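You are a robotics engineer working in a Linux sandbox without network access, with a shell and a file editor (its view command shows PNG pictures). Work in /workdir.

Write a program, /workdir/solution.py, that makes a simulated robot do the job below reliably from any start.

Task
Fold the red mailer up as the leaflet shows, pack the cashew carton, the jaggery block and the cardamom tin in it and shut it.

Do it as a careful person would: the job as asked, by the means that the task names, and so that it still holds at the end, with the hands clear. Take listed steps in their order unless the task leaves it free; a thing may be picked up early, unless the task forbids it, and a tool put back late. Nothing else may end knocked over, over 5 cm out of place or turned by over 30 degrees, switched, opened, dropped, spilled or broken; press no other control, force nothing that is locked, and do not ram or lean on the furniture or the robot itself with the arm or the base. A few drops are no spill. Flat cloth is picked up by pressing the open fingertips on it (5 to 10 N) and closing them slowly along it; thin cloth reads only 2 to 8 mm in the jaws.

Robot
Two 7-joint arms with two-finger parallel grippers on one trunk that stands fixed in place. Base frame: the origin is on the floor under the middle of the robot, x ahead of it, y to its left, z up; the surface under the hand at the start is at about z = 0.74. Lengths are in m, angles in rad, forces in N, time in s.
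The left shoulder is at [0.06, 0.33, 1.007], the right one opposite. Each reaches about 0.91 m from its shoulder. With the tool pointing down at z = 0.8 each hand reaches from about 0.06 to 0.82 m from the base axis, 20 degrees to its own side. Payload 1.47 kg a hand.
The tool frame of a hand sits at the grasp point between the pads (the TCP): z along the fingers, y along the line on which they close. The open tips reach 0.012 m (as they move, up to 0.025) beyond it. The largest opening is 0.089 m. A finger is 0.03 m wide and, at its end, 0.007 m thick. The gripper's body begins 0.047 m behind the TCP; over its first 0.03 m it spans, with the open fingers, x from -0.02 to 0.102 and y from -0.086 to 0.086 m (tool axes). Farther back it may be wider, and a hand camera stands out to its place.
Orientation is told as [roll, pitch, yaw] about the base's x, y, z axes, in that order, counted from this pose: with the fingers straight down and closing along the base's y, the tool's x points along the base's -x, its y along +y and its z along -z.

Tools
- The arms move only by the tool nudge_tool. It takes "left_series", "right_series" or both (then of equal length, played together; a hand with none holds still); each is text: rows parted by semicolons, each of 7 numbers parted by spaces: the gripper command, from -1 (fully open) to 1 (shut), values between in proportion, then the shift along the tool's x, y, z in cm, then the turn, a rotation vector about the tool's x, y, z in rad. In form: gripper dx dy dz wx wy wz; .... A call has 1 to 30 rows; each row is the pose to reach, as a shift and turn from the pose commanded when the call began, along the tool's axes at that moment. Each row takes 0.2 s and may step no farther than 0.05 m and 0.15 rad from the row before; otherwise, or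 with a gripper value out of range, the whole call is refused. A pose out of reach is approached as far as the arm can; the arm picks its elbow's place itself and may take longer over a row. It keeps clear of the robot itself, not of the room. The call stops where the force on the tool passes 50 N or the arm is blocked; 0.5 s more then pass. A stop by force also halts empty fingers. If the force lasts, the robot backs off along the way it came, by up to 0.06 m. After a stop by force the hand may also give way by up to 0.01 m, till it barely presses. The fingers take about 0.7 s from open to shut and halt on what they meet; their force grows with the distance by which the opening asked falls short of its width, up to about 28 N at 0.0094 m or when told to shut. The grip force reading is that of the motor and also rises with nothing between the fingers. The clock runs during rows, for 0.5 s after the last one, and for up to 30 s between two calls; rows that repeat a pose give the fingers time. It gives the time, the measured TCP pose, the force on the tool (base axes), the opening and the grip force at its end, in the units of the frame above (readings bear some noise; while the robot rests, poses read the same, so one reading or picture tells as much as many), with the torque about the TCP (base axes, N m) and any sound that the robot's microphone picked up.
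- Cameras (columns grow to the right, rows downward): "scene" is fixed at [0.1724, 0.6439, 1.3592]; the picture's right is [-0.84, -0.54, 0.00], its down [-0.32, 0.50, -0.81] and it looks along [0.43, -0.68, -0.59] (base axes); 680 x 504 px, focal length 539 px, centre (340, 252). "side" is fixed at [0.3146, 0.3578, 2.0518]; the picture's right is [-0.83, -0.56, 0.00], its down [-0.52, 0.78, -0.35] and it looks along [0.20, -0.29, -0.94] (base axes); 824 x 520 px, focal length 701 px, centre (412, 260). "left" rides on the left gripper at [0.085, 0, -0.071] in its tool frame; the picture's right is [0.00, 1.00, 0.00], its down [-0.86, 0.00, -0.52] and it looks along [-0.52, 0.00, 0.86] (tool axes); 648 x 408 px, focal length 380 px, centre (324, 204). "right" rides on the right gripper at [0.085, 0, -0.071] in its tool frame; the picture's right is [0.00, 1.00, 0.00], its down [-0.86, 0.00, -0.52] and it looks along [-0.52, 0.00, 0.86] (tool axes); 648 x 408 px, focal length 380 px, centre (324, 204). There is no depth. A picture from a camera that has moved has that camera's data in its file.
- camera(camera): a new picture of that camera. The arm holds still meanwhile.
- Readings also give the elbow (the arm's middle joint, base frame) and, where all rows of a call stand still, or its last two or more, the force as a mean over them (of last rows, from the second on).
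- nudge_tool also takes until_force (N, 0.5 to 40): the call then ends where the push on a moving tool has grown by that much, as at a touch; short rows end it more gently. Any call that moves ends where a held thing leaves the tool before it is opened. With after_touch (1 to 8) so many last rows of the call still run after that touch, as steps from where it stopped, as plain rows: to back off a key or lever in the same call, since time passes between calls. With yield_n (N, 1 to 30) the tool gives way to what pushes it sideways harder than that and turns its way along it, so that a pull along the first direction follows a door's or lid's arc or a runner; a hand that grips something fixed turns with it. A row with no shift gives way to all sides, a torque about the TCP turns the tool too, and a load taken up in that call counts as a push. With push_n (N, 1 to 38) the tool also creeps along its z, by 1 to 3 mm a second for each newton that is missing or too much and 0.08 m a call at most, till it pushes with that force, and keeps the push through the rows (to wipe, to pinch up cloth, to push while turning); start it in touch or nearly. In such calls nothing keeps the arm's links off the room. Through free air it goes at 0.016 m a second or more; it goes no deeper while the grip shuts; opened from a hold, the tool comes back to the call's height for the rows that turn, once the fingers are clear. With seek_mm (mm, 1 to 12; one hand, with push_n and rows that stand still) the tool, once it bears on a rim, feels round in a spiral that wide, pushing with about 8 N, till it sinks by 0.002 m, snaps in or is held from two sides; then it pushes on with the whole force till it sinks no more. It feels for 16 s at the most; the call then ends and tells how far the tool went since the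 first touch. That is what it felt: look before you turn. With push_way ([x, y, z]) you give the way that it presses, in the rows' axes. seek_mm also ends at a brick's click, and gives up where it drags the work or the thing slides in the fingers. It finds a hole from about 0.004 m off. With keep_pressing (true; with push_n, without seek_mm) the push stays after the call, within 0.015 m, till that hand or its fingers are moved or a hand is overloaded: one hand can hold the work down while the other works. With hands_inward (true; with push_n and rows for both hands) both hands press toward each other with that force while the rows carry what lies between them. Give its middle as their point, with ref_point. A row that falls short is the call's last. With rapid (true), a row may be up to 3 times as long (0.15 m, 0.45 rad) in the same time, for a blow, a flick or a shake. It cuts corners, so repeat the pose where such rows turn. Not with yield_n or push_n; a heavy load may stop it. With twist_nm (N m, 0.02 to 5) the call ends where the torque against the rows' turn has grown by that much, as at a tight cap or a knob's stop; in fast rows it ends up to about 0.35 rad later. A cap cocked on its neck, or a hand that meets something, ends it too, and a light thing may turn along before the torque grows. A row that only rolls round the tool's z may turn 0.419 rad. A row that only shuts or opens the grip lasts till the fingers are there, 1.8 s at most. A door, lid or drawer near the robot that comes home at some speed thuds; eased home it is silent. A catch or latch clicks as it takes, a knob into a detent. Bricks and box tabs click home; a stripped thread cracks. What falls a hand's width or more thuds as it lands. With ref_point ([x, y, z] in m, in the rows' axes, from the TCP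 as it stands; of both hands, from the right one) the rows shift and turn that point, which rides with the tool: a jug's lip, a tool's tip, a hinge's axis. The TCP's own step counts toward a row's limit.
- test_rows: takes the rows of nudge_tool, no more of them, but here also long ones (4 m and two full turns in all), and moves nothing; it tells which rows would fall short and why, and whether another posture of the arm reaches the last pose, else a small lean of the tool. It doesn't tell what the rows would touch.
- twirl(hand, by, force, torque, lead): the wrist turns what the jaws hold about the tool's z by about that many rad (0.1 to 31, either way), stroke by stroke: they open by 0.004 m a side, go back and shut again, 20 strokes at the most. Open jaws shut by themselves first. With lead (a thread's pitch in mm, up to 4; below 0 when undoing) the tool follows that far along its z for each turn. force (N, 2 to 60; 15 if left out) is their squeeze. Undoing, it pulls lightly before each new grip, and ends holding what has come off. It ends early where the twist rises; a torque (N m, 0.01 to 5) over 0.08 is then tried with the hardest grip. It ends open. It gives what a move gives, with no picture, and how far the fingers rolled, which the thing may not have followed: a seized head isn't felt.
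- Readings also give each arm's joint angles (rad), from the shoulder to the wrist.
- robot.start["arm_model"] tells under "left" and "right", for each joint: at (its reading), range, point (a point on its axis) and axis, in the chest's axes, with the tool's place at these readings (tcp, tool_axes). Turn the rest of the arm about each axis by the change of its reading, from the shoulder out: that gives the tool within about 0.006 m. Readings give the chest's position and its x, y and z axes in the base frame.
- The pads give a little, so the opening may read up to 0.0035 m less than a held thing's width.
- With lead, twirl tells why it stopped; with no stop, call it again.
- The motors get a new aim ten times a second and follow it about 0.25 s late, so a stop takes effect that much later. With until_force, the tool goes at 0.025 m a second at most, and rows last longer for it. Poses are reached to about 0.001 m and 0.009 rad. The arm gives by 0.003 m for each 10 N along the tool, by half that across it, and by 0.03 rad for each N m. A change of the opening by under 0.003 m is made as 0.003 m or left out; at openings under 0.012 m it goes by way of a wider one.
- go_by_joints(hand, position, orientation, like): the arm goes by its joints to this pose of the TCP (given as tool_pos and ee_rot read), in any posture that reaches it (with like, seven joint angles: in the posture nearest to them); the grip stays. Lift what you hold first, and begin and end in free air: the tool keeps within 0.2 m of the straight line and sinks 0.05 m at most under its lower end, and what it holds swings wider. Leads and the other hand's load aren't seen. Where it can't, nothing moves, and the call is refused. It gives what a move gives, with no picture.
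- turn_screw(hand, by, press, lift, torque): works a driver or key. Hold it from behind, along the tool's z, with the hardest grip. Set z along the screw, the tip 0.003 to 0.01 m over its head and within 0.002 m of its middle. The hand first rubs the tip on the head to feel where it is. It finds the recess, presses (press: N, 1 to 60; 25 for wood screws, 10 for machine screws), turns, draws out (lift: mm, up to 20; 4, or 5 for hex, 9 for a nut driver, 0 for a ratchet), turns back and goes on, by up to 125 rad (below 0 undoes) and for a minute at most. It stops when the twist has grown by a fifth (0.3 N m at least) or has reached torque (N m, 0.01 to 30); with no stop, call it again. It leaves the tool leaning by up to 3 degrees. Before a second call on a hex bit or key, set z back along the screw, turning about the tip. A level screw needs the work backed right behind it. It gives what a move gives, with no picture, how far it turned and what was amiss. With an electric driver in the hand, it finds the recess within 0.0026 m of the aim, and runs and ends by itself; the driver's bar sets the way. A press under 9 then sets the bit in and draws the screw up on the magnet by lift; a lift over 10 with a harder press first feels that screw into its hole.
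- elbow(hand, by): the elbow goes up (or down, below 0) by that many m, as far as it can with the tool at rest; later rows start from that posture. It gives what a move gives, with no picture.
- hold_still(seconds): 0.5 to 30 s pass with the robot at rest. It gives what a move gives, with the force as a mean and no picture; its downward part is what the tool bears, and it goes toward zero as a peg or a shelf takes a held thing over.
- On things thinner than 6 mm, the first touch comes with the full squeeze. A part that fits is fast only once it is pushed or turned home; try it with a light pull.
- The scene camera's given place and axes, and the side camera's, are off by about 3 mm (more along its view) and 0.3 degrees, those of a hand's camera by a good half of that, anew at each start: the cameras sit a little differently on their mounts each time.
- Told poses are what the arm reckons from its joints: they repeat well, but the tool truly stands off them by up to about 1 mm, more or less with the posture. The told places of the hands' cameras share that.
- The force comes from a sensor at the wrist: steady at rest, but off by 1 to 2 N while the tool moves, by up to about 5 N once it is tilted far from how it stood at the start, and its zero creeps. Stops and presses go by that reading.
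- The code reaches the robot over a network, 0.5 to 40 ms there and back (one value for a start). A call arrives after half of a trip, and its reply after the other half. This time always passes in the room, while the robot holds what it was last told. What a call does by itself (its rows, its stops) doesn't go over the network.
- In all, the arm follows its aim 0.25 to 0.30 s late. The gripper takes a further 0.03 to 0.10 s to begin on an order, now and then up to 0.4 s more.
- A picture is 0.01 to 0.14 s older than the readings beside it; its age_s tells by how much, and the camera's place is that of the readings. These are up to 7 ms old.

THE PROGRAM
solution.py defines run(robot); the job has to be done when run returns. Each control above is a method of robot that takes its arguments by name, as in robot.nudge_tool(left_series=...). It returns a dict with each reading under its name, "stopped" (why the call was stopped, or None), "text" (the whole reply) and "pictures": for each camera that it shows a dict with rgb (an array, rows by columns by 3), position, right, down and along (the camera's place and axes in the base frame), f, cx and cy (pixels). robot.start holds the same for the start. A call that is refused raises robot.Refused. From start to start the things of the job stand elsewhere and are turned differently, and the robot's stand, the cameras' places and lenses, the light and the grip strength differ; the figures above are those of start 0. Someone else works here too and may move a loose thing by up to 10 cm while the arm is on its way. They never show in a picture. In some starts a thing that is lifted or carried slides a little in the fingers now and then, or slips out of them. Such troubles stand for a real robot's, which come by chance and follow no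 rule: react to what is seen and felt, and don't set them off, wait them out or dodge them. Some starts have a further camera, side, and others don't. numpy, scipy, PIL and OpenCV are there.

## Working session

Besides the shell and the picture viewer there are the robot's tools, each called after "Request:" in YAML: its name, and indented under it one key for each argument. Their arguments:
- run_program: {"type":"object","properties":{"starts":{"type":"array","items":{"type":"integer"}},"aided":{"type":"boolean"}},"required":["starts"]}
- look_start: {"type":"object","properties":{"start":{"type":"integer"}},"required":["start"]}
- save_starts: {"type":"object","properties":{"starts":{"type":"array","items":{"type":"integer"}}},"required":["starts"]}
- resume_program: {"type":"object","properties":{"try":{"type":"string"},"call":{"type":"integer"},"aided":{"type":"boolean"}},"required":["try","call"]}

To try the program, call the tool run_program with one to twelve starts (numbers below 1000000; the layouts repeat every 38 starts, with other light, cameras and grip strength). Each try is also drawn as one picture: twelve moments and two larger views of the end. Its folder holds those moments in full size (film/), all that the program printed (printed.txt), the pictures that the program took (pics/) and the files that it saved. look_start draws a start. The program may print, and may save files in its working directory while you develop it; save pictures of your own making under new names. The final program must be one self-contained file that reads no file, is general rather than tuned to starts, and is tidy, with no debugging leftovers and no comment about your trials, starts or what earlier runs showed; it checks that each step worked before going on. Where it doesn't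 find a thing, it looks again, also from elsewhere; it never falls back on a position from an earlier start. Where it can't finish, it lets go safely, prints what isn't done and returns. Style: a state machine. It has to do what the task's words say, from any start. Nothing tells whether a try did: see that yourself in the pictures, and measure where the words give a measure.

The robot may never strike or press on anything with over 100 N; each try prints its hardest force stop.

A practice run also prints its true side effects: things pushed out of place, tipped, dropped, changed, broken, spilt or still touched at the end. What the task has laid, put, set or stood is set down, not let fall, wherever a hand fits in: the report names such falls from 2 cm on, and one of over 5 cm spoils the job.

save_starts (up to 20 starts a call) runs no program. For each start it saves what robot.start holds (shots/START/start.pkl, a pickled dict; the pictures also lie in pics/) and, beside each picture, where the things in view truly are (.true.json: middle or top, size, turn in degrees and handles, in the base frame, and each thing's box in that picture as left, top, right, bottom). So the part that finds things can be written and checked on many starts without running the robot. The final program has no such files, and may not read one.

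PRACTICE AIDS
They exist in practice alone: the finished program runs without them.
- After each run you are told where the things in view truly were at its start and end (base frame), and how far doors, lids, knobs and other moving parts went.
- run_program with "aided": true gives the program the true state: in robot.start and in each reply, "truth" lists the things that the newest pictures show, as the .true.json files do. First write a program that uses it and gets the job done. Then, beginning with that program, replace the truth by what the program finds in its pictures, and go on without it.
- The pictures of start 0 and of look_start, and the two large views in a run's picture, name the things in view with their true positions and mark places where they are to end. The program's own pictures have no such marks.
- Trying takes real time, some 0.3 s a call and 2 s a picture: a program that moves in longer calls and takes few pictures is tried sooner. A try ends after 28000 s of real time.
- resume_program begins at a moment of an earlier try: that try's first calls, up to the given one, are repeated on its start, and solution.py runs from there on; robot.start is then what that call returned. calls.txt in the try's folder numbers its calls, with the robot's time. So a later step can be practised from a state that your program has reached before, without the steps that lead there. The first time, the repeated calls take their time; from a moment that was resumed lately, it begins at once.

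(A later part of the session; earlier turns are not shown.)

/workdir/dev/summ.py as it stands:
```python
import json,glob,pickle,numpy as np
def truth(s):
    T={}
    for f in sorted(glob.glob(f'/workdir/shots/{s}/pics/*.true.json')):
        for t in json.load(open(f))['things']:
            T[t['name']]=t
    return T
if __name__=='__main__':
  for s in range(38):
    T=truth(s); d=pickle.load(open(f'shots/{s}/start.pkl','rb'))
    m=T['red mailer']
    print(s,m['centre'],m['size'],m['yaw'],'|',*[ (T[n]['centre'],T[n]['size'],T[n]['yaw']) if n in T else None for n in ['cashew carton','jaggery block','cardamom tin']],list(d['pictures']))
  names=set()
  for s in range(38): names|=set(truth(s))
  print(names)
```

View /tmp/m.png

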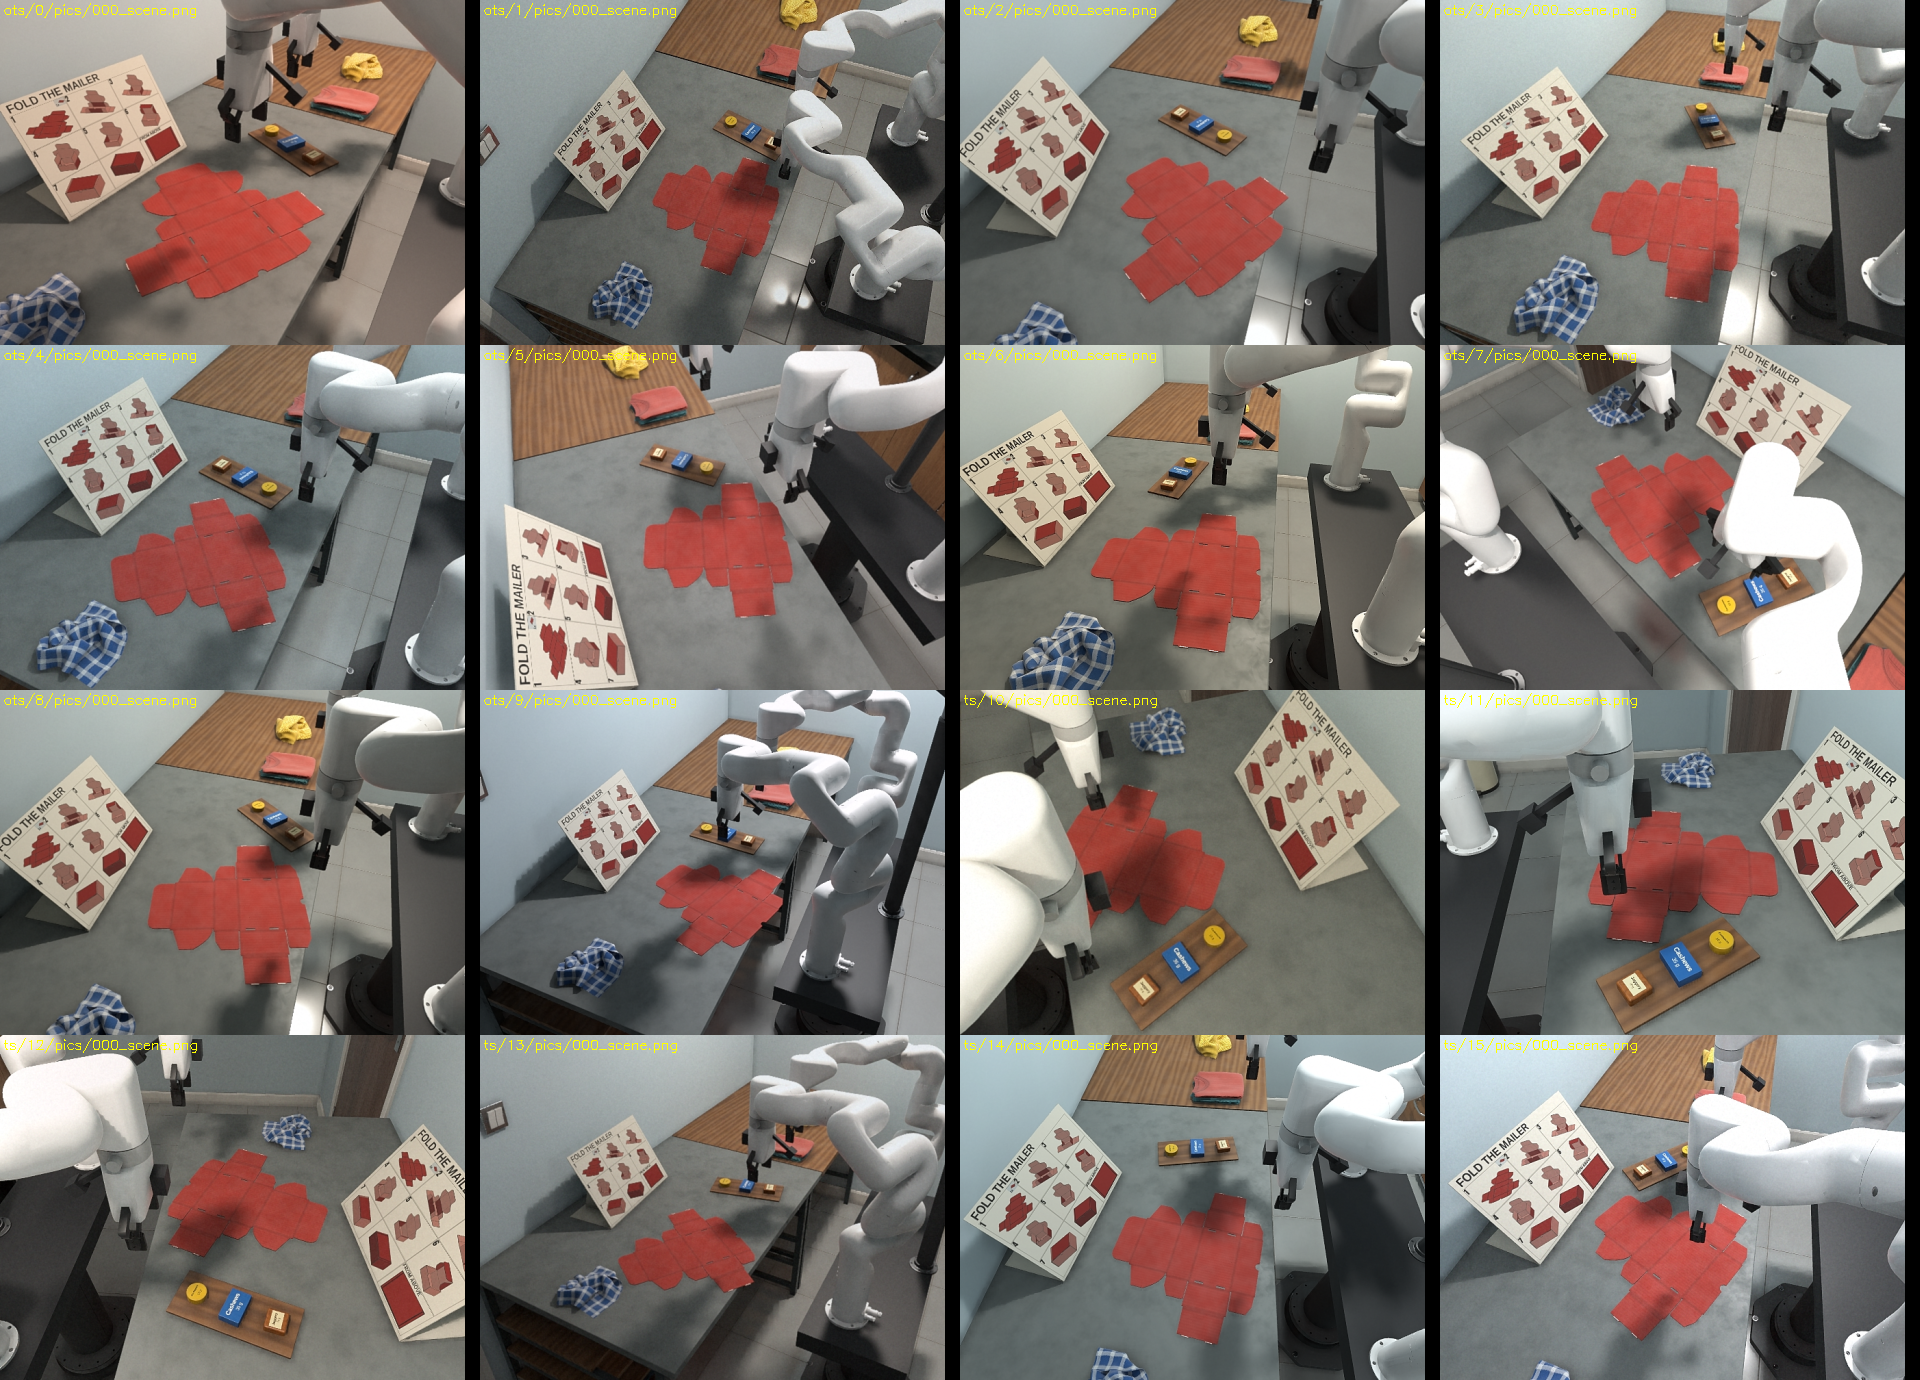

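```bash
cd /workdir; cat > dev/geo.py <<'E'
import sys; sys.path.insert(0,'dev')
from summ import *
acc={}
for s in range(38):
    T=truth(s); m=T['red mailer']
    # refine yaw via pivots
    c=np.array(m['centre']); 
    a=np.radians(m['yaw'])
    if 'red mailer right inner wall' in T and 'red mailer left outer wall' in T:
        d=np.array(T['red mailer right inner wall']['centre'])-T['red mailer left outer wall']['centre']; a=np.arctan2(d[1],d[0])
    R=np.array([[np.cos(a),np.sin(a),0],[-np.sin(a),np.cos(a),0],[0,0,1]])
    for n,t in T.items():
        if 'mailer' not in n: continue
        for k in ['centre','pivot','top']:
            if k in t: acc.setdefault((n,k),[]).append(R@(np.array(t[k])-c))
        if 'axis' in t: acc.setdefault((n,'axis'),[]).append(R@np.array(t['axis'])/1000)
        if 'handles' in t: acc.setdefault((n,'handle'),[]).append(R@(np.array(t['handles'][0])-c))
        if 'now' in t: acc.setdefault((n,'now'),[]).append(np.array([t['now'],*t['shut_open']])/1000)
for k in sorted(acc): print(k,len(acc[k]),np.round(np.mean(acc[k],0)*1000,1),np.round(np.std(acc[k],0)*1000,1))
E
python3 dev/geo.py
python3 - <<'E'
import cv2
im=cv2.imread('/workdir/shots/0/pics/000_scene.png')
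cv2.imwrite('/tmp/a.png',cv2.resize(im[70:335,0:280],None,fx=5,fy=5,interpolation=cv2.INTER_CUBIC))
E
```

```text
('red mailer', 'centre') 38 [0. 0. 0.] [0. 0. 0.]
('red mailer back wall', 'axis') 37 [ 1. -0.  0.] [0. 0. 0.]
('red mailer back wall', 'centre') 37 [-0.  93.1  0. ] [0.6 0.4 0. ]
('red mailer back wall', 'now') 37 [ 0. 90.  0.] [0. 0. 0.]
('red mailer back wall', 'pivot') 37 [-0.  58.9  0. ] [0.6 0.3 0. ]
('red mailer front wall', 'axis') 37 [-1.  0.  0.] [0. 0. 0.]
('red mailer front wall', 'centre') 37 [  0.  -92.8   0. ] [0.5 0.4 0. ]
('red mailer front wall', 'now') 37 [ 0. 90.  0.] [0. 0. 0.]
('red mailer front wall', 'pivot') 37 [ -0.  -59.1   0. ] [0.4 0.5 0. ]
('red mailer inside', 'top') 38 [-0.  4.  2.] [0.4 0.3 0. ]
('red mailer left back ear', 'axis') 26 [0. 1. 0.] [0. 0. 0.]
('red mailer left back ear', 'centre') 26 [-116.3   91.5    0. ] [0.7 0.7 0. ]
('red mailer left back ear', 'handle') 26 [-136.8   87.7    0. ] [0.6 0.9 0. ]
('red mailer left back ear', 'now') 26 [ 0. 90.  0.] [0. 0. 0.]
('red mailer left back ear', 'pivot') 26 [-89.9  93.7   0. ] [0.5 0.6 0. ]
('red mailer left front ear', 'axis') 36 [0. 1. 0.] [0. 0. 0.]
('red mailer left front ear', 'centre') 36 [-116.3  -91.7    0. ] [0.5 0.6 0. ]
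('red mailer left front ear', 'handle') 36 [-136.9  -87.8    0. ] [0.4 0.7 0. ]
('red mailer left front ear', 'now') 36 [ 0. 90.  0.] [0. 0. 0.]
('red mailer left front ear', 'pivot') 36 [-89.9 -93.8   0. ] [0.5 0.6 0. ]
('red mailer left inner wall', 'axis') 15 [0. 1. 0.] [0. 0. 0.]
('red mailer left inner wall', 'centre') 15 [-2.014e+02 -1.000e-01  0.000e+00] [0.4 1.  0. ]
('red mailer left inner wall', 'handle') 15 [-227.4   -0.     0. ] [0.5 1.3 0. ]
('red mailer left inner wall', 'now') 15 [ 0. 90.  0.] [0. 0. 0.]
('red mailer left inner wall', 'pivot') 15 [-168.1    0.     0. ] [0.4 0.9 0. ]
('red mailer left lid wing', 'axis') 4 [-0.  1.  0.] [0. 0. 0.]
('red mailer left lid wing', 'centre') 4 [-107.9  184.6    0. ] [1.2 0.7 0. ]
('red mailer left lid wing', 'handle') 4 [-133.3  196.1    0. ] [1.5 0.9 0. ]
('red mailer left lid wing', 'now') 4 [ 0. 90.  0.] [0. 0. 0.]
('red mailer left lid wing', 'pivot') 4 [-82.3 182.4   0. ] [1.7 0.9 0. ]
('red mailer left outer wall', 'axis') 38 [0. 1. 0.] [0. 0. 0.]
('red mailer left outer wall', 'centre') 38 [-1.275e+02 -1.000e-01  0.000e+00] [0.4 0.5 0. ]
('red mailer left outer wall', 'now') 38 [ 0. 90.  0.] [0. 0. 0.]
('red mailer left outer wall', 'pivot') 38 [-93.3  -0.1   0. ] [0.4 0.6 0. ]
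('red mailer left wall top', 'axis') 32 [0. 1. 0.] [0. 0. 0.]
('red mailer left wall top', 'centre') 32 [-1.649e+02 -1.000e-01  0.000e+00] [0.4 0.8 0. ]
('red mailer left wall top', 'now') 32 [ 0. 90.  0.] [0. 0. 0.]
('red mailer left wall top', 'pivot') 32 [-161.3   -0.     0. ] [0.5 0.8 0. ]
('red mailer lid', 'axis') 7 [1. 0. 0.] [0. 0. 0.]
('red mailer lid', 'centre') 7 [ -0.4 184.1   0. ] [1.1 0.2 0. ]
('red mailer lid', 'now') 7 [ 0. 90.  0.] [0. 0. 0.]
('red mailer lid', 'pivot') 7 [-1.000e-01  1.269e+02  0.000e+00] [0.9 0.3 0. ]
('red mailer right back ear', 'axis') 30 [-0. -1.  0.] [0. 0. 0.]
('red mailer right back ear', 'centre') 30 [116.1  91.6   0. ] [0.6 0.6 0. ]
('red mailer right back ear', 'handle') 30 [136.8  87.6   0. ] [0.7 0.7 0. ]
('red mailer right back ear', 'now') 30 [ 0. 90.  0.] [0. 0. 0.]
('red mailer right back ear', 'pivot') 30 [89.8 93.7  0. ] [0.7 0.5 0. ]
('red mailer right front ear', 'axis') 34 [-0. -1.  0.] [0. 0. 0.]
('red mailer right front ear', 'centre') 34 [116.2 -91.7   0. ] [0.4 0.6 0. ]
('red mailer right front ear', 'handle') 34 [136.9 -87.8   0. ] [0.5 0.5 0. ]
('red mailer right front ear', 'now') 34 [ 0. 90.  0.] [0. 0. 0.]
('red mailer right front ear', 'pivot') 34 [ 90.  -93.8   0. ] [0.5 0.5 0. ]
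('red mailer right inner wall', 'axis') 22 [ 0. -1.  0.] [0. 0. 0.]
('red mailer right inner wall', 'centre') 22 [ 2.015e+02 -1.000e-01  0.000e+00] [0.5 0.3 0. ]
('red mailer right inner wall', 'handle') 22 [227.4   0.    0. ] [0.5 0.3 0. ]
('red mailer right inner wall', 'now') 22 [ 0. 90.  0.] [0. 0. 0.]
('red mailer right inner wall', 'pivot') 22 [1.681e+02 1.000e-01 0.000e+00] [0.4 0.3 0. ]
('red mailer right lid wing', 'axis') 1 [-0. -1.  0.] [0. 0. 0.]
('red mailer right lid wing', 'centre') 1 [108.2 184.9   0. ] [0. 0. 0.]
('red mailer right lid wing', 'handle') 1 [133.  196.2   0. ] [0. 0. 0.]
('red mailer right lid wing', 'now') 1 [ 0. 90.  0.] [0. 0. 0.]
('red mailer right lid wing', 'pivot') 1 [ 82.  182.7   0. ] [0. 0. 0.]
('red mailer right outer wall', 'axis') 37 [-0. -1.  0.] [0. 0. 0.]
('red mailer right outer wall', 'centre') 37 [ 1.275e+02 -1.000e-01  0.000e+00] [0.4 0.6 0. ]
('red mailer right outer wall', 'now') 37 [ 0. 90.  0.] [0. 0. 0.]
('red mailer right outer wall', 'pivot') 37 [93.3  0.1  0. ] [0.4 0.5 0. ]
('red mailer right wall top', 'axis') 29 [ 0. -1.  0.] [0. 0. 0.]
('red mailer right wall top', 'centre') 29 [1.648e+02 1.000e-01 0.000e+00] [0.5 0.6 0. ]
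('red mailer right wall top', 'now') 29 [ 0. 90.  0.] [0. 0. 0.]
('red mailer right wall top', 'pivot') 29 [161.3   0.    0. ] [0.4 0.6 0. ]
('red mailer tuck flap', 'axis') 1 [ 1. -0.  0.] [0. 0. 0.]
('red mailer tuck flap', 'centre') 1 [ -0.4 272.8   0. ] [0. 0. 0.]
('red mailer tuck flap', 'handle') 1 [ -0.7 295.2   0. ] [0. 0. 0.]
('red mailer tuck flap', 'now') 1 [ 0. 90.  0.] [0. 0. 0.]
('red mailer tuck flap', 'pivot') 1 [ -0.7 242.2   0. ] [0. 0. 0.]
```

View /tmp/a.png

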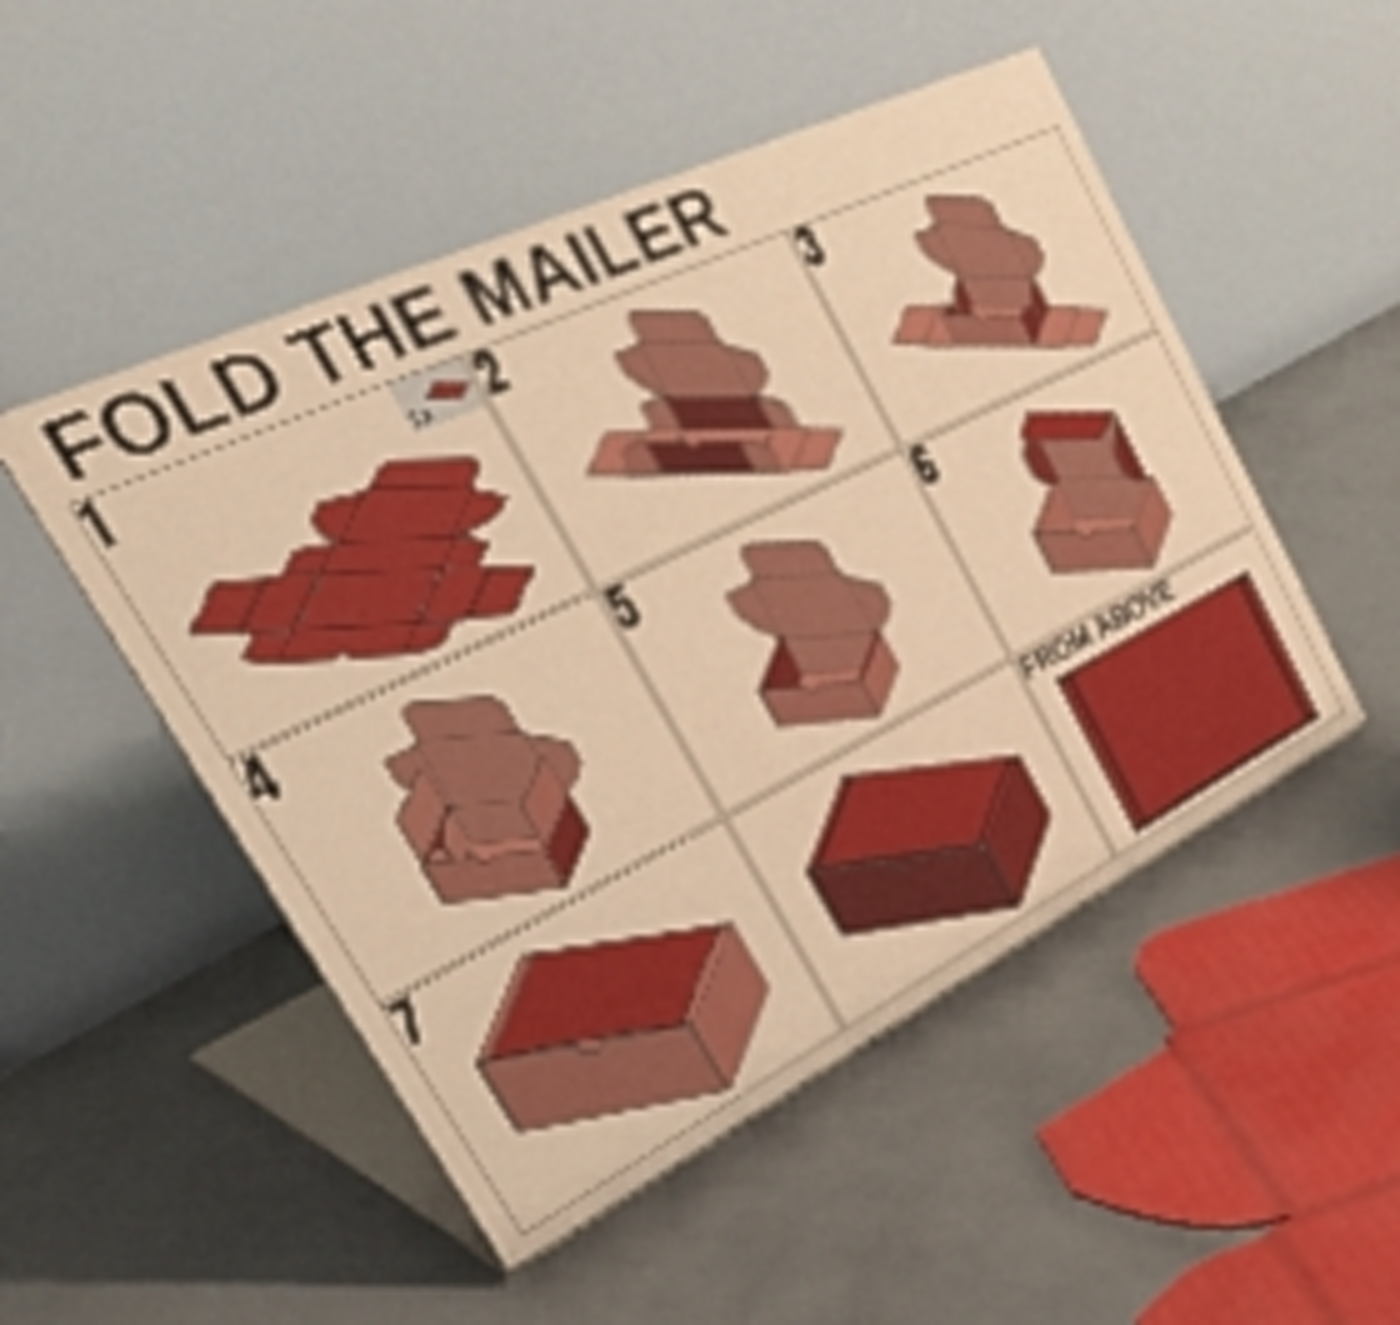

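```bash
cd /workdir; pip list 2>/dev/null | head -40; which gcc g++ cc; cat > dev/rect.py <<'E'
import sys; sys.path.insert(0,'dev')
from summ import *
import cv2
def pose(T):
    m=T['red mailer']; c=np.array(m['centre']); a=np.radians(m['yaw'])
    L={'red mailer right inner wall':(201.5,0),'red mailer left inner wall':(-201.5,0),'red mailer right outer wall':(127.5,0),'red mailer left outer wall':(-127.5,0),'red mailer front wall':(0,-93),'red mailer back wall':(0,93),'red mailer':(0,0),
    'red mailer left front ear':(-116.2,-91.6),'red mailer right front ear':(116.2,-91.6),'red mailer left back ear':(-116.2,91.6),'red mailer right back ear':(116.2,91.6)}
    A=np.array([L[n] for n in L if n in T])/1000; B=np.array([T[n]['centre'][:2] for n in L if n in T])
    A0=A-A.mean(0);B0=B-B.mean(0)
    a=np.arctan2((A0[:,0]*B0[:,1]-A0[:,1]*B0[:,0]).sum(),(A0*B0).sum())
    R=np.array([[np.cos(a),-np.sin(a)],[np.sin(a),np.cos(a)]])
    return B.mean(0)-R@A.mean(0),a
def proj(p,P):
    d=P-np.array(p['position'])
    z=d@np.array(p['along'])
    return np.stack([p['cx']+p['f']*(d@np.array(p['right']))/z,p['cy']+p['f']*(d@np.array(p['down']))/z],-1)
def rect(p,c,a,xs,ys,z):
    X,Y=np.meshgrid(xs,ys)
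    P=np.stack([c[0]+np.cos(a)*X-np.sin(a)*Y,c[1]+np.sin(a)*X+np.cos(a)*Y,0*X+z],-1)
    uv=(proj(p,P)-0.5).astype(np.float32)
    im=cv2.remap(p['rgb'],uv[...,0],uv[...,1],cv2.INTER_CUBIC)
    ok=(uv[...,0]>0)&(uv[...,1]>0)&(uv[...,0]<p['rgb'].shape[1]-1)&(uv[...,1]<p['rgb'].shape[0]-1)
    return im,ok
if __name__=='__main__':
    xs=np.arange(-260,260,0.5)/1000; ys=np.arange(330,-150,-0.5)/1000
    ims=[]
    for s in range(38):
        T=truth(s); d=pickle.load(open(f'shots/{s}/start.pkl','rb')); c,a=pose(T)
        for k in ['scene','side','left']:
            im,ok=rect(d['pictures'][k],c,a,xs,ys,0.7425)
            if k=='left' or (k=='scene' and s<20):
                im=im.astype(np.float16); im[~ok]=np.nan; ims.append(im)
    ims=np.array(ims)
    med=np.vstack([np.nanmedian(ims[:,i:i+60].astype(np.float32),0) for i in range(0,ims.shape[1],60)])
    med=np.nan_to_num(med).astype(np.uint8)[...,::-1].copy()
    cv2.imwrite('dev/blank.png',med)
    for x in range(-250,260,50): cv2.putText(med,str(x),(int((x+260)*2)-10,12),0,0.4,(0,255,255)); cv2.line(med,(int((x+260)*2),15),(int((x+260)*2),25),(0,255,255))
    for y in range(-150,330,50): cv2.putText(med,str(y),(0,int((330-y)*2)),0,0.4,(0,255,255)); cv2.line(med,(30,int((330-y)*2)),(40,int((330-y)*2)),(0,255,255))
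    cv2.imwrite('/tmp/a.png',cv2.resize(med,None,fx=1.5,fy=1.5))
E
python3 dev/rect.py
```

```text
which: no gcc in (/usr/local/sbin:/usr/local/bin:/usr/sbin:/usr/bin:/sbin:/bin)
which: no g++ in (/usr/local/sbin:/usr/local/bin:/usr/sbin:/usr/bin:/sbin:/bin)
which: no cc in (/usr/local/sbin:/usr/local/bin:/usr/sbin:/usr/bin:/sbin:/bin)
```

View /tmp/a.png

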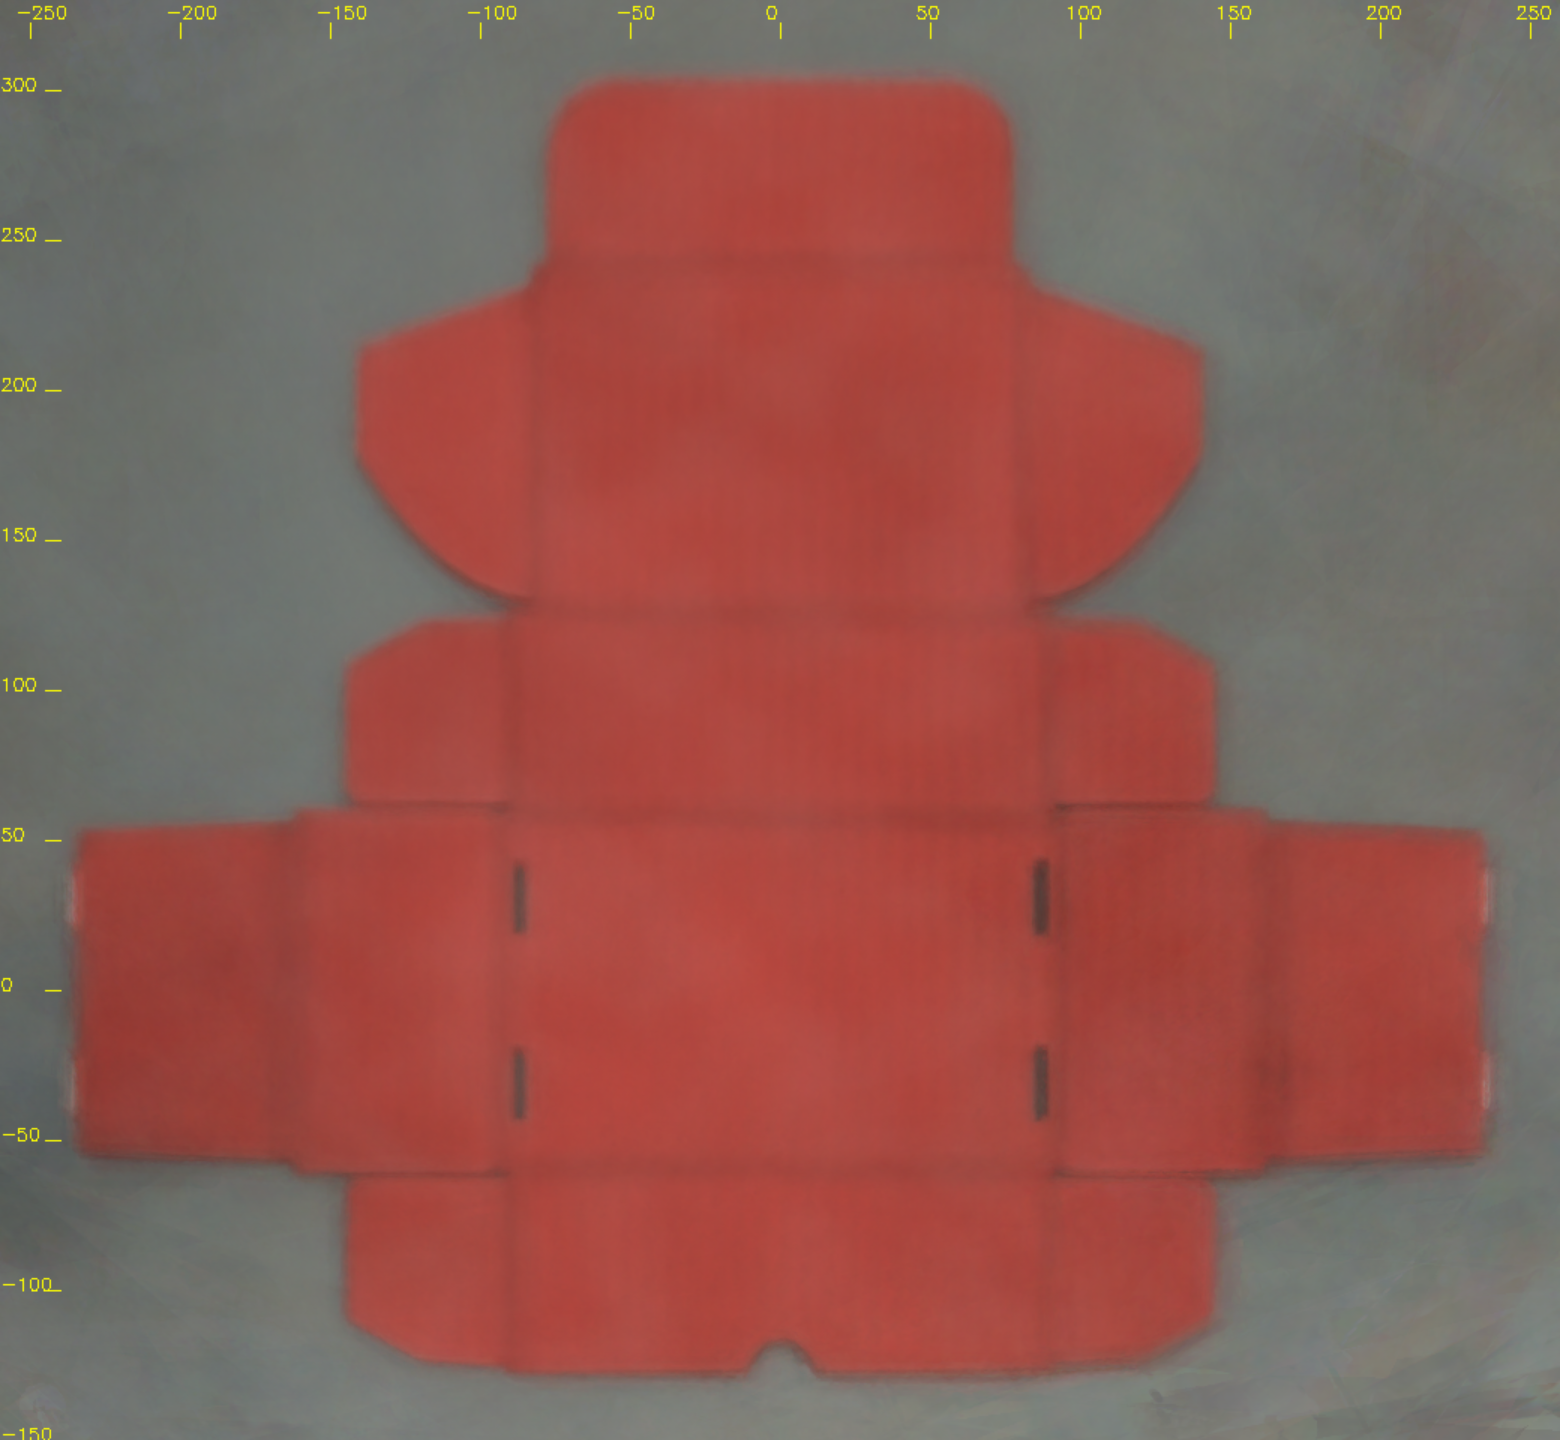

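```bash
cd /workdir; cat > dev/lib0.py <<'E'
import numpy as np, cv2, pickle
from scipy.spatial.transform import Rotation as Rot
np.set_printoptions(precision=3,suppress=True,linewidth=200)
DOWN=np.diag([-1.,1.,-1.])
def rv(v): return Rot.from_rotvec(np.asarray(v,float)).as_matrix()
def Rx(d): return rv([np.radians(d),0,0])
def Ry(d): return rv([0,np.radians(d),0])
def Rz(d): return rv([0,0,np.radians(d)])
def logR(R): return Rot.from_matrix(R).as_rotvec()
def V(*a): return np.array(a,float)
class Rig:
    def __init__(s,robot):
        s.r=robot; s.last=robot.start; s.cmd={}; s.grip={}; s.T={}
        for h in ('left','right'):
            s.cmd[h]=s.meas(h); s.grip[h]=float(np.clip(1-2*s.last[h+'_gripper_width']/0.0887,-1,1))
            if s.grip[h]>0.9: s.grip[h]=1
        s.note(s.last); s.n=0
    def note(s,rep):
        t=rep.get('truth')
        if t:
            for x in (t['things'] if isinstance(t,dict) else t): s.T[x['name']]=dict(x,t=rep.get('time_s'))
    def meas(s,h):
        return np.array(s.last[h+'_tool_pos']),Rot.from_euler('xyz',s.last[h+'_ee_rot']).as_matrix()@DOWN
    def sync(s,*hs):
        for h in hs: s.cmd[h]=s.meas(h)
    def force(s,h): return np.array(s.last[h+'_wrist_force'])
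    def interp(s,h,wps,step=0.045,turn=0.14):
        p,R=s.cmd[h]; g=s.grip[h]; rows=[]
        for w in wps:
            p1,R1=w[0],w[1]; g1=w[2] if len(w)>2 and w[2] is not None else g
            d=logR(R.T@R1); n=max(1,int(np.ceil(max(np.linalg.norm(p1-p)/step,np.linalg.norm(d)/turn))))
            for i in range(1,n+1): rows.append((p+(p1-p)*i/n,R@rv(d*i/n),g1))
            p,R,g=p1,R1,g1
        return rows
    def text(s,h,rows):
        p,R=s.cmd[h]
        return '; '.join(' '.join('%.4f'%x for x in [g,*(R.T@(q-p)*100),*logR(R.T@Q)]) for q,Q,g in rows)
    def play(s,rows,**kw):
        n=max(len(r) for r in rows.values())
        rows={h:r+[r[-1]]*(n-len(r)) for h,r in rows.items()}
        i=0
        while i<n:
            j=min(n,i+30)
            for h in rows:
                for k in range(i,j):
                    if np.linalg.norm(logR(s.cmd[h][1].T@rows[h][k][1]))>2.8: j=k; break
            a={h+'_series':s.text(h,r[i:j]) for h,r in rows.items()}
            s.last=s.r.nudge_tool(**a,**kw); s.note(s.last); s.n+=1
            for h,r in rows.items():
                s.cmd[h]=r[j-1][:2]; s.grip[h]=r[j-1][2]
            extra=[l for l in s.last['text'].split('\n') if not l.startswith(('left_','right_','time_s','chest'))]
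            if extra: print('   !!',extra)
            if s.last['stopped'] or 'push_n' in kw:
                s.sync(*rows); 
                if s.last['stopped']: return False
            i=j
        return True
    def move(s,h,*wps,step=0.045,turn=0.14,**kw):
        return s.play({h:s.interp(h,wps,step,turn)},**kw)
    def both(s,l,r,step=0.045,turn=0.14,**kw):
        return s.play({'left':s.interp('left',l,step,turn),'right':s.interp('right',r,step,turn)},**kw)
    def joints(s,h,p,R,like=None):
        kw={'like':list(map(float,like))} if like is not None else {}
        s.last=s.r.go_by_joints(hand=h,position=list(map(float,p)),orientation=list(map(float,Rot.from_matrix(R@DOWN).as_euler('xyz'))),**kw); s.sync(h); s.n+=1
    def pic(s,c):
        rep=s.r.camera(camera=c); s.note(rep); s.n+=1; return rep['pictures'][c]
    def st(s,h,tag=''):
        p,R=s.meas(h); q,Q=s.cmd[h]
        print(f"[{s.n}] t={s.last['time_s']} {tag} {h} pos",np.round(p*1000,1),'err',np.round((p-q)*1000,1),np.round(np.degrees(logR(R@Q.T)),1),'F',s.force(h),'w',s.last[h+'_gripper_width'],'q',np.round(s.last[h+'_joint angles'],2))
E
cat > dev/e1.py <<'E'
def run(robot):
    g=Rig(robot)
    print([k for k in robot.start], robot.start.get('truth'))
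    print([x for x in dir(robot) if not x.startswith('_')])
    g.both([(V(0.62,0.05,1.0),Ry(-25)@DOWN,-1)],[(V(0.42,-0.42,0.82),DOWN,1)])
    print(g.last['text'], list(g.last), g.last.get('pictures',{}).keys(), g.last.get('truth'))
    g.pic('left')
    for gr in (1,0.5,0,-0.5,-1):
        g.move('right',(V(0.42,-0.42,0.775),DOWN,gr),(V(0.42,-0.42,0.775),DOWN,gr),(V(0.42,-0.42,0.775),DOWN,gr)); g.st('right','above')
        g.move('right',(V(0.42,-0.42,0.74),DOWN,gr),step=0.002,until_force=3); g.st('right','touch %s'%gr)
        print(g.last['stopped'])
        g.move('right',(V(0.42,-0.42,0.775),DOWN,gr))
    # look at right gripper with the left camera
    g.both([(V(0.5,0.25,1.05),DOWN,-1)],[(V(0.5,-0.15,0.95),DOWN,1)])
    g.st('left'); g.st('right')
    # camera looks along -y
    R=Rz(-90)@Ry(-58.8)@DOWN
    cam=V(0.5,0.13,1.02)
    g.joints('left',cam-R@V(0.085,0,-0.071),R); g.st('left')
    g.pic('left'); g.pic('scene')
    g.move('right',(V(0.5,-0.15,0.95),Rz(-90)@DOWN,1)); g.st('right'); g.pic('left')
    g.move('right',(V(0.5,-0.15,0.95),Rz(-180)@DOWN,1),(V(0.5,-0.15,0.95),Rz(-270)@DOWN,1)); g.st('right'); g.pic('left')
    g.move('right',(V(0.5,-0.15,0.95),Rz(-270)@DOWN,-0.2)); g.st('right'); g.pic('left')
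    g.move('right',(V(0.5,-0.15,0.95),Rz(-270)@DOWN,-1)); g.st('right'); g.pic('left')
    g.move('right',(V(0.5,-0.02,1.02),Rz(-270)@DOWN,0.7)); g.st('right'); g.pic('left')
    g.move('right',(V(0.5,-0.02,1.02),Rz(-180)@DOWN,0.7)); g.st('right'); g.pic('left')
E
cat dev/lib0.py dev/e1.py > solution.py
```

```text
(no output)
```

Request:
run_program:
  starts: [0]
  aided: true

```text
start 0: the program ran to its end; ended at 49 s after 34 calls; force stops 0; side effects: none; picture: runs/003_start0/film.png
truly, at the start (base frame, m): red mailer middle [0.497, 0.131, 0.741], turned -117.0 degrees; cashew carton middle [0.546, -0.287, 0.758], turned -116.0 degrees; red mailer inside top [0.501, 0.13, 0.743], turned -117.0 degrees; jaggery block middle [0.458, -0.25, 0.758], turned -109.0 degrees; cardamom tin middle [0.633, -0.323, 0.758], turned -113.0 degrees; goods board middle [0.546, -0.287, 0.744], turned -113.0 degrees; red mailer front wall middle [0.415, 0.174, 0.741], turned to 0.0 degrees (shut 90.0, open 0.0); red mailer right outer wall middle [0.44, 0.018, 0.741], turned to -0.0 degrees (shut 90.0, open 0.0); red mailer back wall middle [0.58, 0.089, 0.741], turned to -0.0 degrees (shut 90.0, open 0.0); red mailer right front ear middle [0.363, 0.069, 0.741], turned to -0.0 degrees (shut 90.0, open 0.0); red mailer right back ear middle [0.526, -0.014, 0.741], turned to 0.0 degrees (shut 90.0, open 0.0); red mailer right wall top middle [0.423, -0.015, 0.741], turned to 0.0 degrees (shut 90.0, open 0.0); red mailer left outer wall middle [0.555, 0.245, 0.741], turned to -0.0 degrees (shut 90.0, open 0.0); red mailer left front ear middle [0.469, 0.277, 0.741], turned to -0.0 degrees (shut 90.0, open 0.0); red mailer right inner wall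 middle [0.406, -0.048, 0.741], turned to 0.0 degrees (shut 90.0, open 0.0); red mailer left back ear middle [0.632, 0.193, 0.741], turned to 0.0 degrees (shut 90.0, open 0.0)
truly, at the end (base frame, m): red mailer middle [0.497, 0.131, 0.741], turned -117.0 degrees; cashew carton middle [0.546, -0.287, 0.758], turned -116.0 degrees; red mailer inside top [0.501, 0.13, 0.743], turned -117.0 degrees; jaggery block middle [0.458, -0.25, 0.758], turned -109.0 degrees; cardamom tin middle [0.633, -0.323, 0.758], turned -113.0 degrees; red mailer right back ear middle [0.526, -0.014, 0.741], turned to 0.0 degrees (shut 90.0, open 0.0); red mailer right outer wall middle [0.44, 0.018, 0.741], turned to -0.0 degrees (shut 90.0, open 0.0); red mailer right wall top middle [0.423, -0.015, 0.741], turned to 0.0 degrees (shut 90.0, open 0.0); red mailer right inner wall middle [0.406, -0.048, 0.741], turned to 0.0 degrees (shut 90.0, open 0.0); red mailer right lid wing middle [0.613, -0.048, 0.741], turned to 0.0 degrees (shut 90.0, open 0.0); red mailer back wall middle [0.58, 0.089, 0.741], turned to -0.0 degrees (shut 90.0, open 0.0); red mailer right front ear middle [0.363, 0.069, 0.741], turned to -0.0 degrees (shut 90.0, open 0.0); red mailer lid middle [0.662, 0.048, 0.741], turned to -0.0 degrees (shut 90.0, open 0.0); red mailer front wall middle [0.415, 0.174, 0.741], turned to 0.0 degrees (shut 90.0, open 0.0); red mailer tuck flap middle [0.74, 0.008, 0.741], turned to -0.0 degrees (shut 90.0, open 0.0); red mailer left back ear middle [0.632, 0.193, 0.741], turned to 0.0 degrees (shut 90.0, open 0.0)
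truly, parts that move: red mailer front wall turns from 90 (shut) to 0 (open) degrees: 0 at the start, 0 to 0 on the way, 0 at the end; red mailer right outer wall turns from 90 (shut) to 0 (open) degrees: -0 at the start, -0 to -0 on the way, -0 at the end; red mailer back wall turns from 90 (shut) to 0 (open) degrees: -0 at the start, -0 to -0 on the way, -0 at the end; red mailer right front ear turns from 90 (shut) to 0 (open) degrees: -0 at the start, -0 to -0 on the way, -0 at the end; red mailer right back ear turns from 90 (shut) to 0 (open) degrees: 0 at the start, 0 to 0 on the way, 0 at the end; red mailer right wall top turns from 90 (shut) to 0 (open) degrees: 0 at the start, 0 to 0 on the way, 0 at the end; red mailer left outer wall turns from 90 (shut) to 0 (open) degrees: -0 at the start, -0 to -0 on the way, -0 at the end; red mailer left front ear turns from 90 (shut) to 0 (open) degrees: -0 at the start, -0 to -0 on the way, -0 at the end
w lies on the row's line, as far along as the tool got"]
[16] t=24.2 touch -1 right pos [ 419.6 -420.1  752.3] err [0. 0. 0.] [0. 0. 0.] F [-0.2  0.   0.7] w 0.0887 q [ 1.45 -0.81 -1.8   2.51 -1.2   0.86 -2.56]
stopped in row 14 (right hand): the force on the tool changed by as much as was asked; the commanded pose now lies on the row's line, as far along as the tool got
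   !! ["right joints allow a turn about the tool's z of: [6.283, -0.524]"]
   !! ["left joints allow a turn about the tool's z of: [0.0, -5.934]", "right joints allow a turn about the tool's z of: [5.76, -1.047]"]
[18] t=27.1  left pos [ 498.9  249.4 1050.1] err [-1.1 -0.6  0.1] [-0.2  0.1  0.1] F [-0.1  0.1 -0.1] w 0.0887 q [ 0.21 -0.11 -0.03  1.92  0.    1.33 -2.96]
[18] t=27.1  right pos [ 500.2 -149.9  949.6] err [ 0.2  0.1 -0.4] [-0.2  0.1 -0.3] F [ 0.5 -0.9  0.3] w 0.0 q [ 2.14 -0.58 -1.54  2.01 -0.62  1.23 -2.29]
[19] t=32.6  left pos [ 500.3   24.9 1055.9] err [0. 0. 0.] [0. 0. 0.] F [ 0.1  0.4 -0.5] w 0.0887 q [ 0.19 -0.02  0.09  2.09  1.18  1.1   1.24]
   !! ["right joints allow a turn about the tool's z of: [4.189, -2.618]"]
[22] t=35.6  right pos [ 500.1 -150.1  949.3] err [ 0.1 -0.1 -0.7] [-0.1  0.1 -0.3] F [ 0.1 -0.1  0.1] w 0.0 q [ 2.18 -0.22 -1.72  2.04 -0.25  1.08 -0.99]
   !! ["right joints allow a turn about the tool's z of: [1.396, -5.236]"]
   !! ["right joints allow a turn about the tool's z of: [1.047, -5.76]"]
[25] t=41.6  right pos [ 500.3 -149.9  949.5] err [ 0.3  0.1 -0.5] [0.1 0.2 0.1] F [-0.2  0.1 -0.1] w 0.0 q [ 2.46 -0.08 -2.05  2.05 -0.08  1.06  2.02]
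   !! ["right joints allow a turn about the tool's z of: [1.047, -5.76]"]
[27] t=42.8  right pos [ 500.4 -149.9  949.5] err [ 0.4  0.1 -0.5] [0.1 0.2 0.1] F [-0.1  0.2 -0.1] w 0.0536 q [ 2.46 -0.08 -2.05  2.05 -0.08  1.06  2.02]
   !! ["right joints allow a turn about the tool's z of: [1.047, -5.76]"]
[29] t=44.0  right pos [ 500.3 -149.9  949.5] err [ 0.3  0.1 -0.5] [0.1 0.2 0.1] F [-0.2  0.   0. ] w 0.0887 q [ 2.46 -0.08 -2.05  2.05 -0.08  1.06  2.02]
   !! ["right joints allow a turn about the tool's z of: [0.698, -5.934]"]
[31] t=45.5  right pos [ 500.5  -19.7 1018.7] err [ 0.5  0.3 -1.3] [-0.   0.1  0.2] F [-0.3  0.  -0.3] w 0.0137 q [ 2.86 -0.38 -2.06  1.62 -0.34  1.35  2.42]
   !! ["right joints allow a turn about the tool's z of: [2.269, -4.363]"]
[33] t=48.5  right pos [ 500.2  -19.6 1019.5] err [ 0.2  0.4 -0.5] [ 0.1  0.1 -0.3] F [ 0.1 -0.4 -0.3] w 0.0137 q [ 2.7  -0.61 -1.74  1.6  -0.6   1.45  1.02]
```

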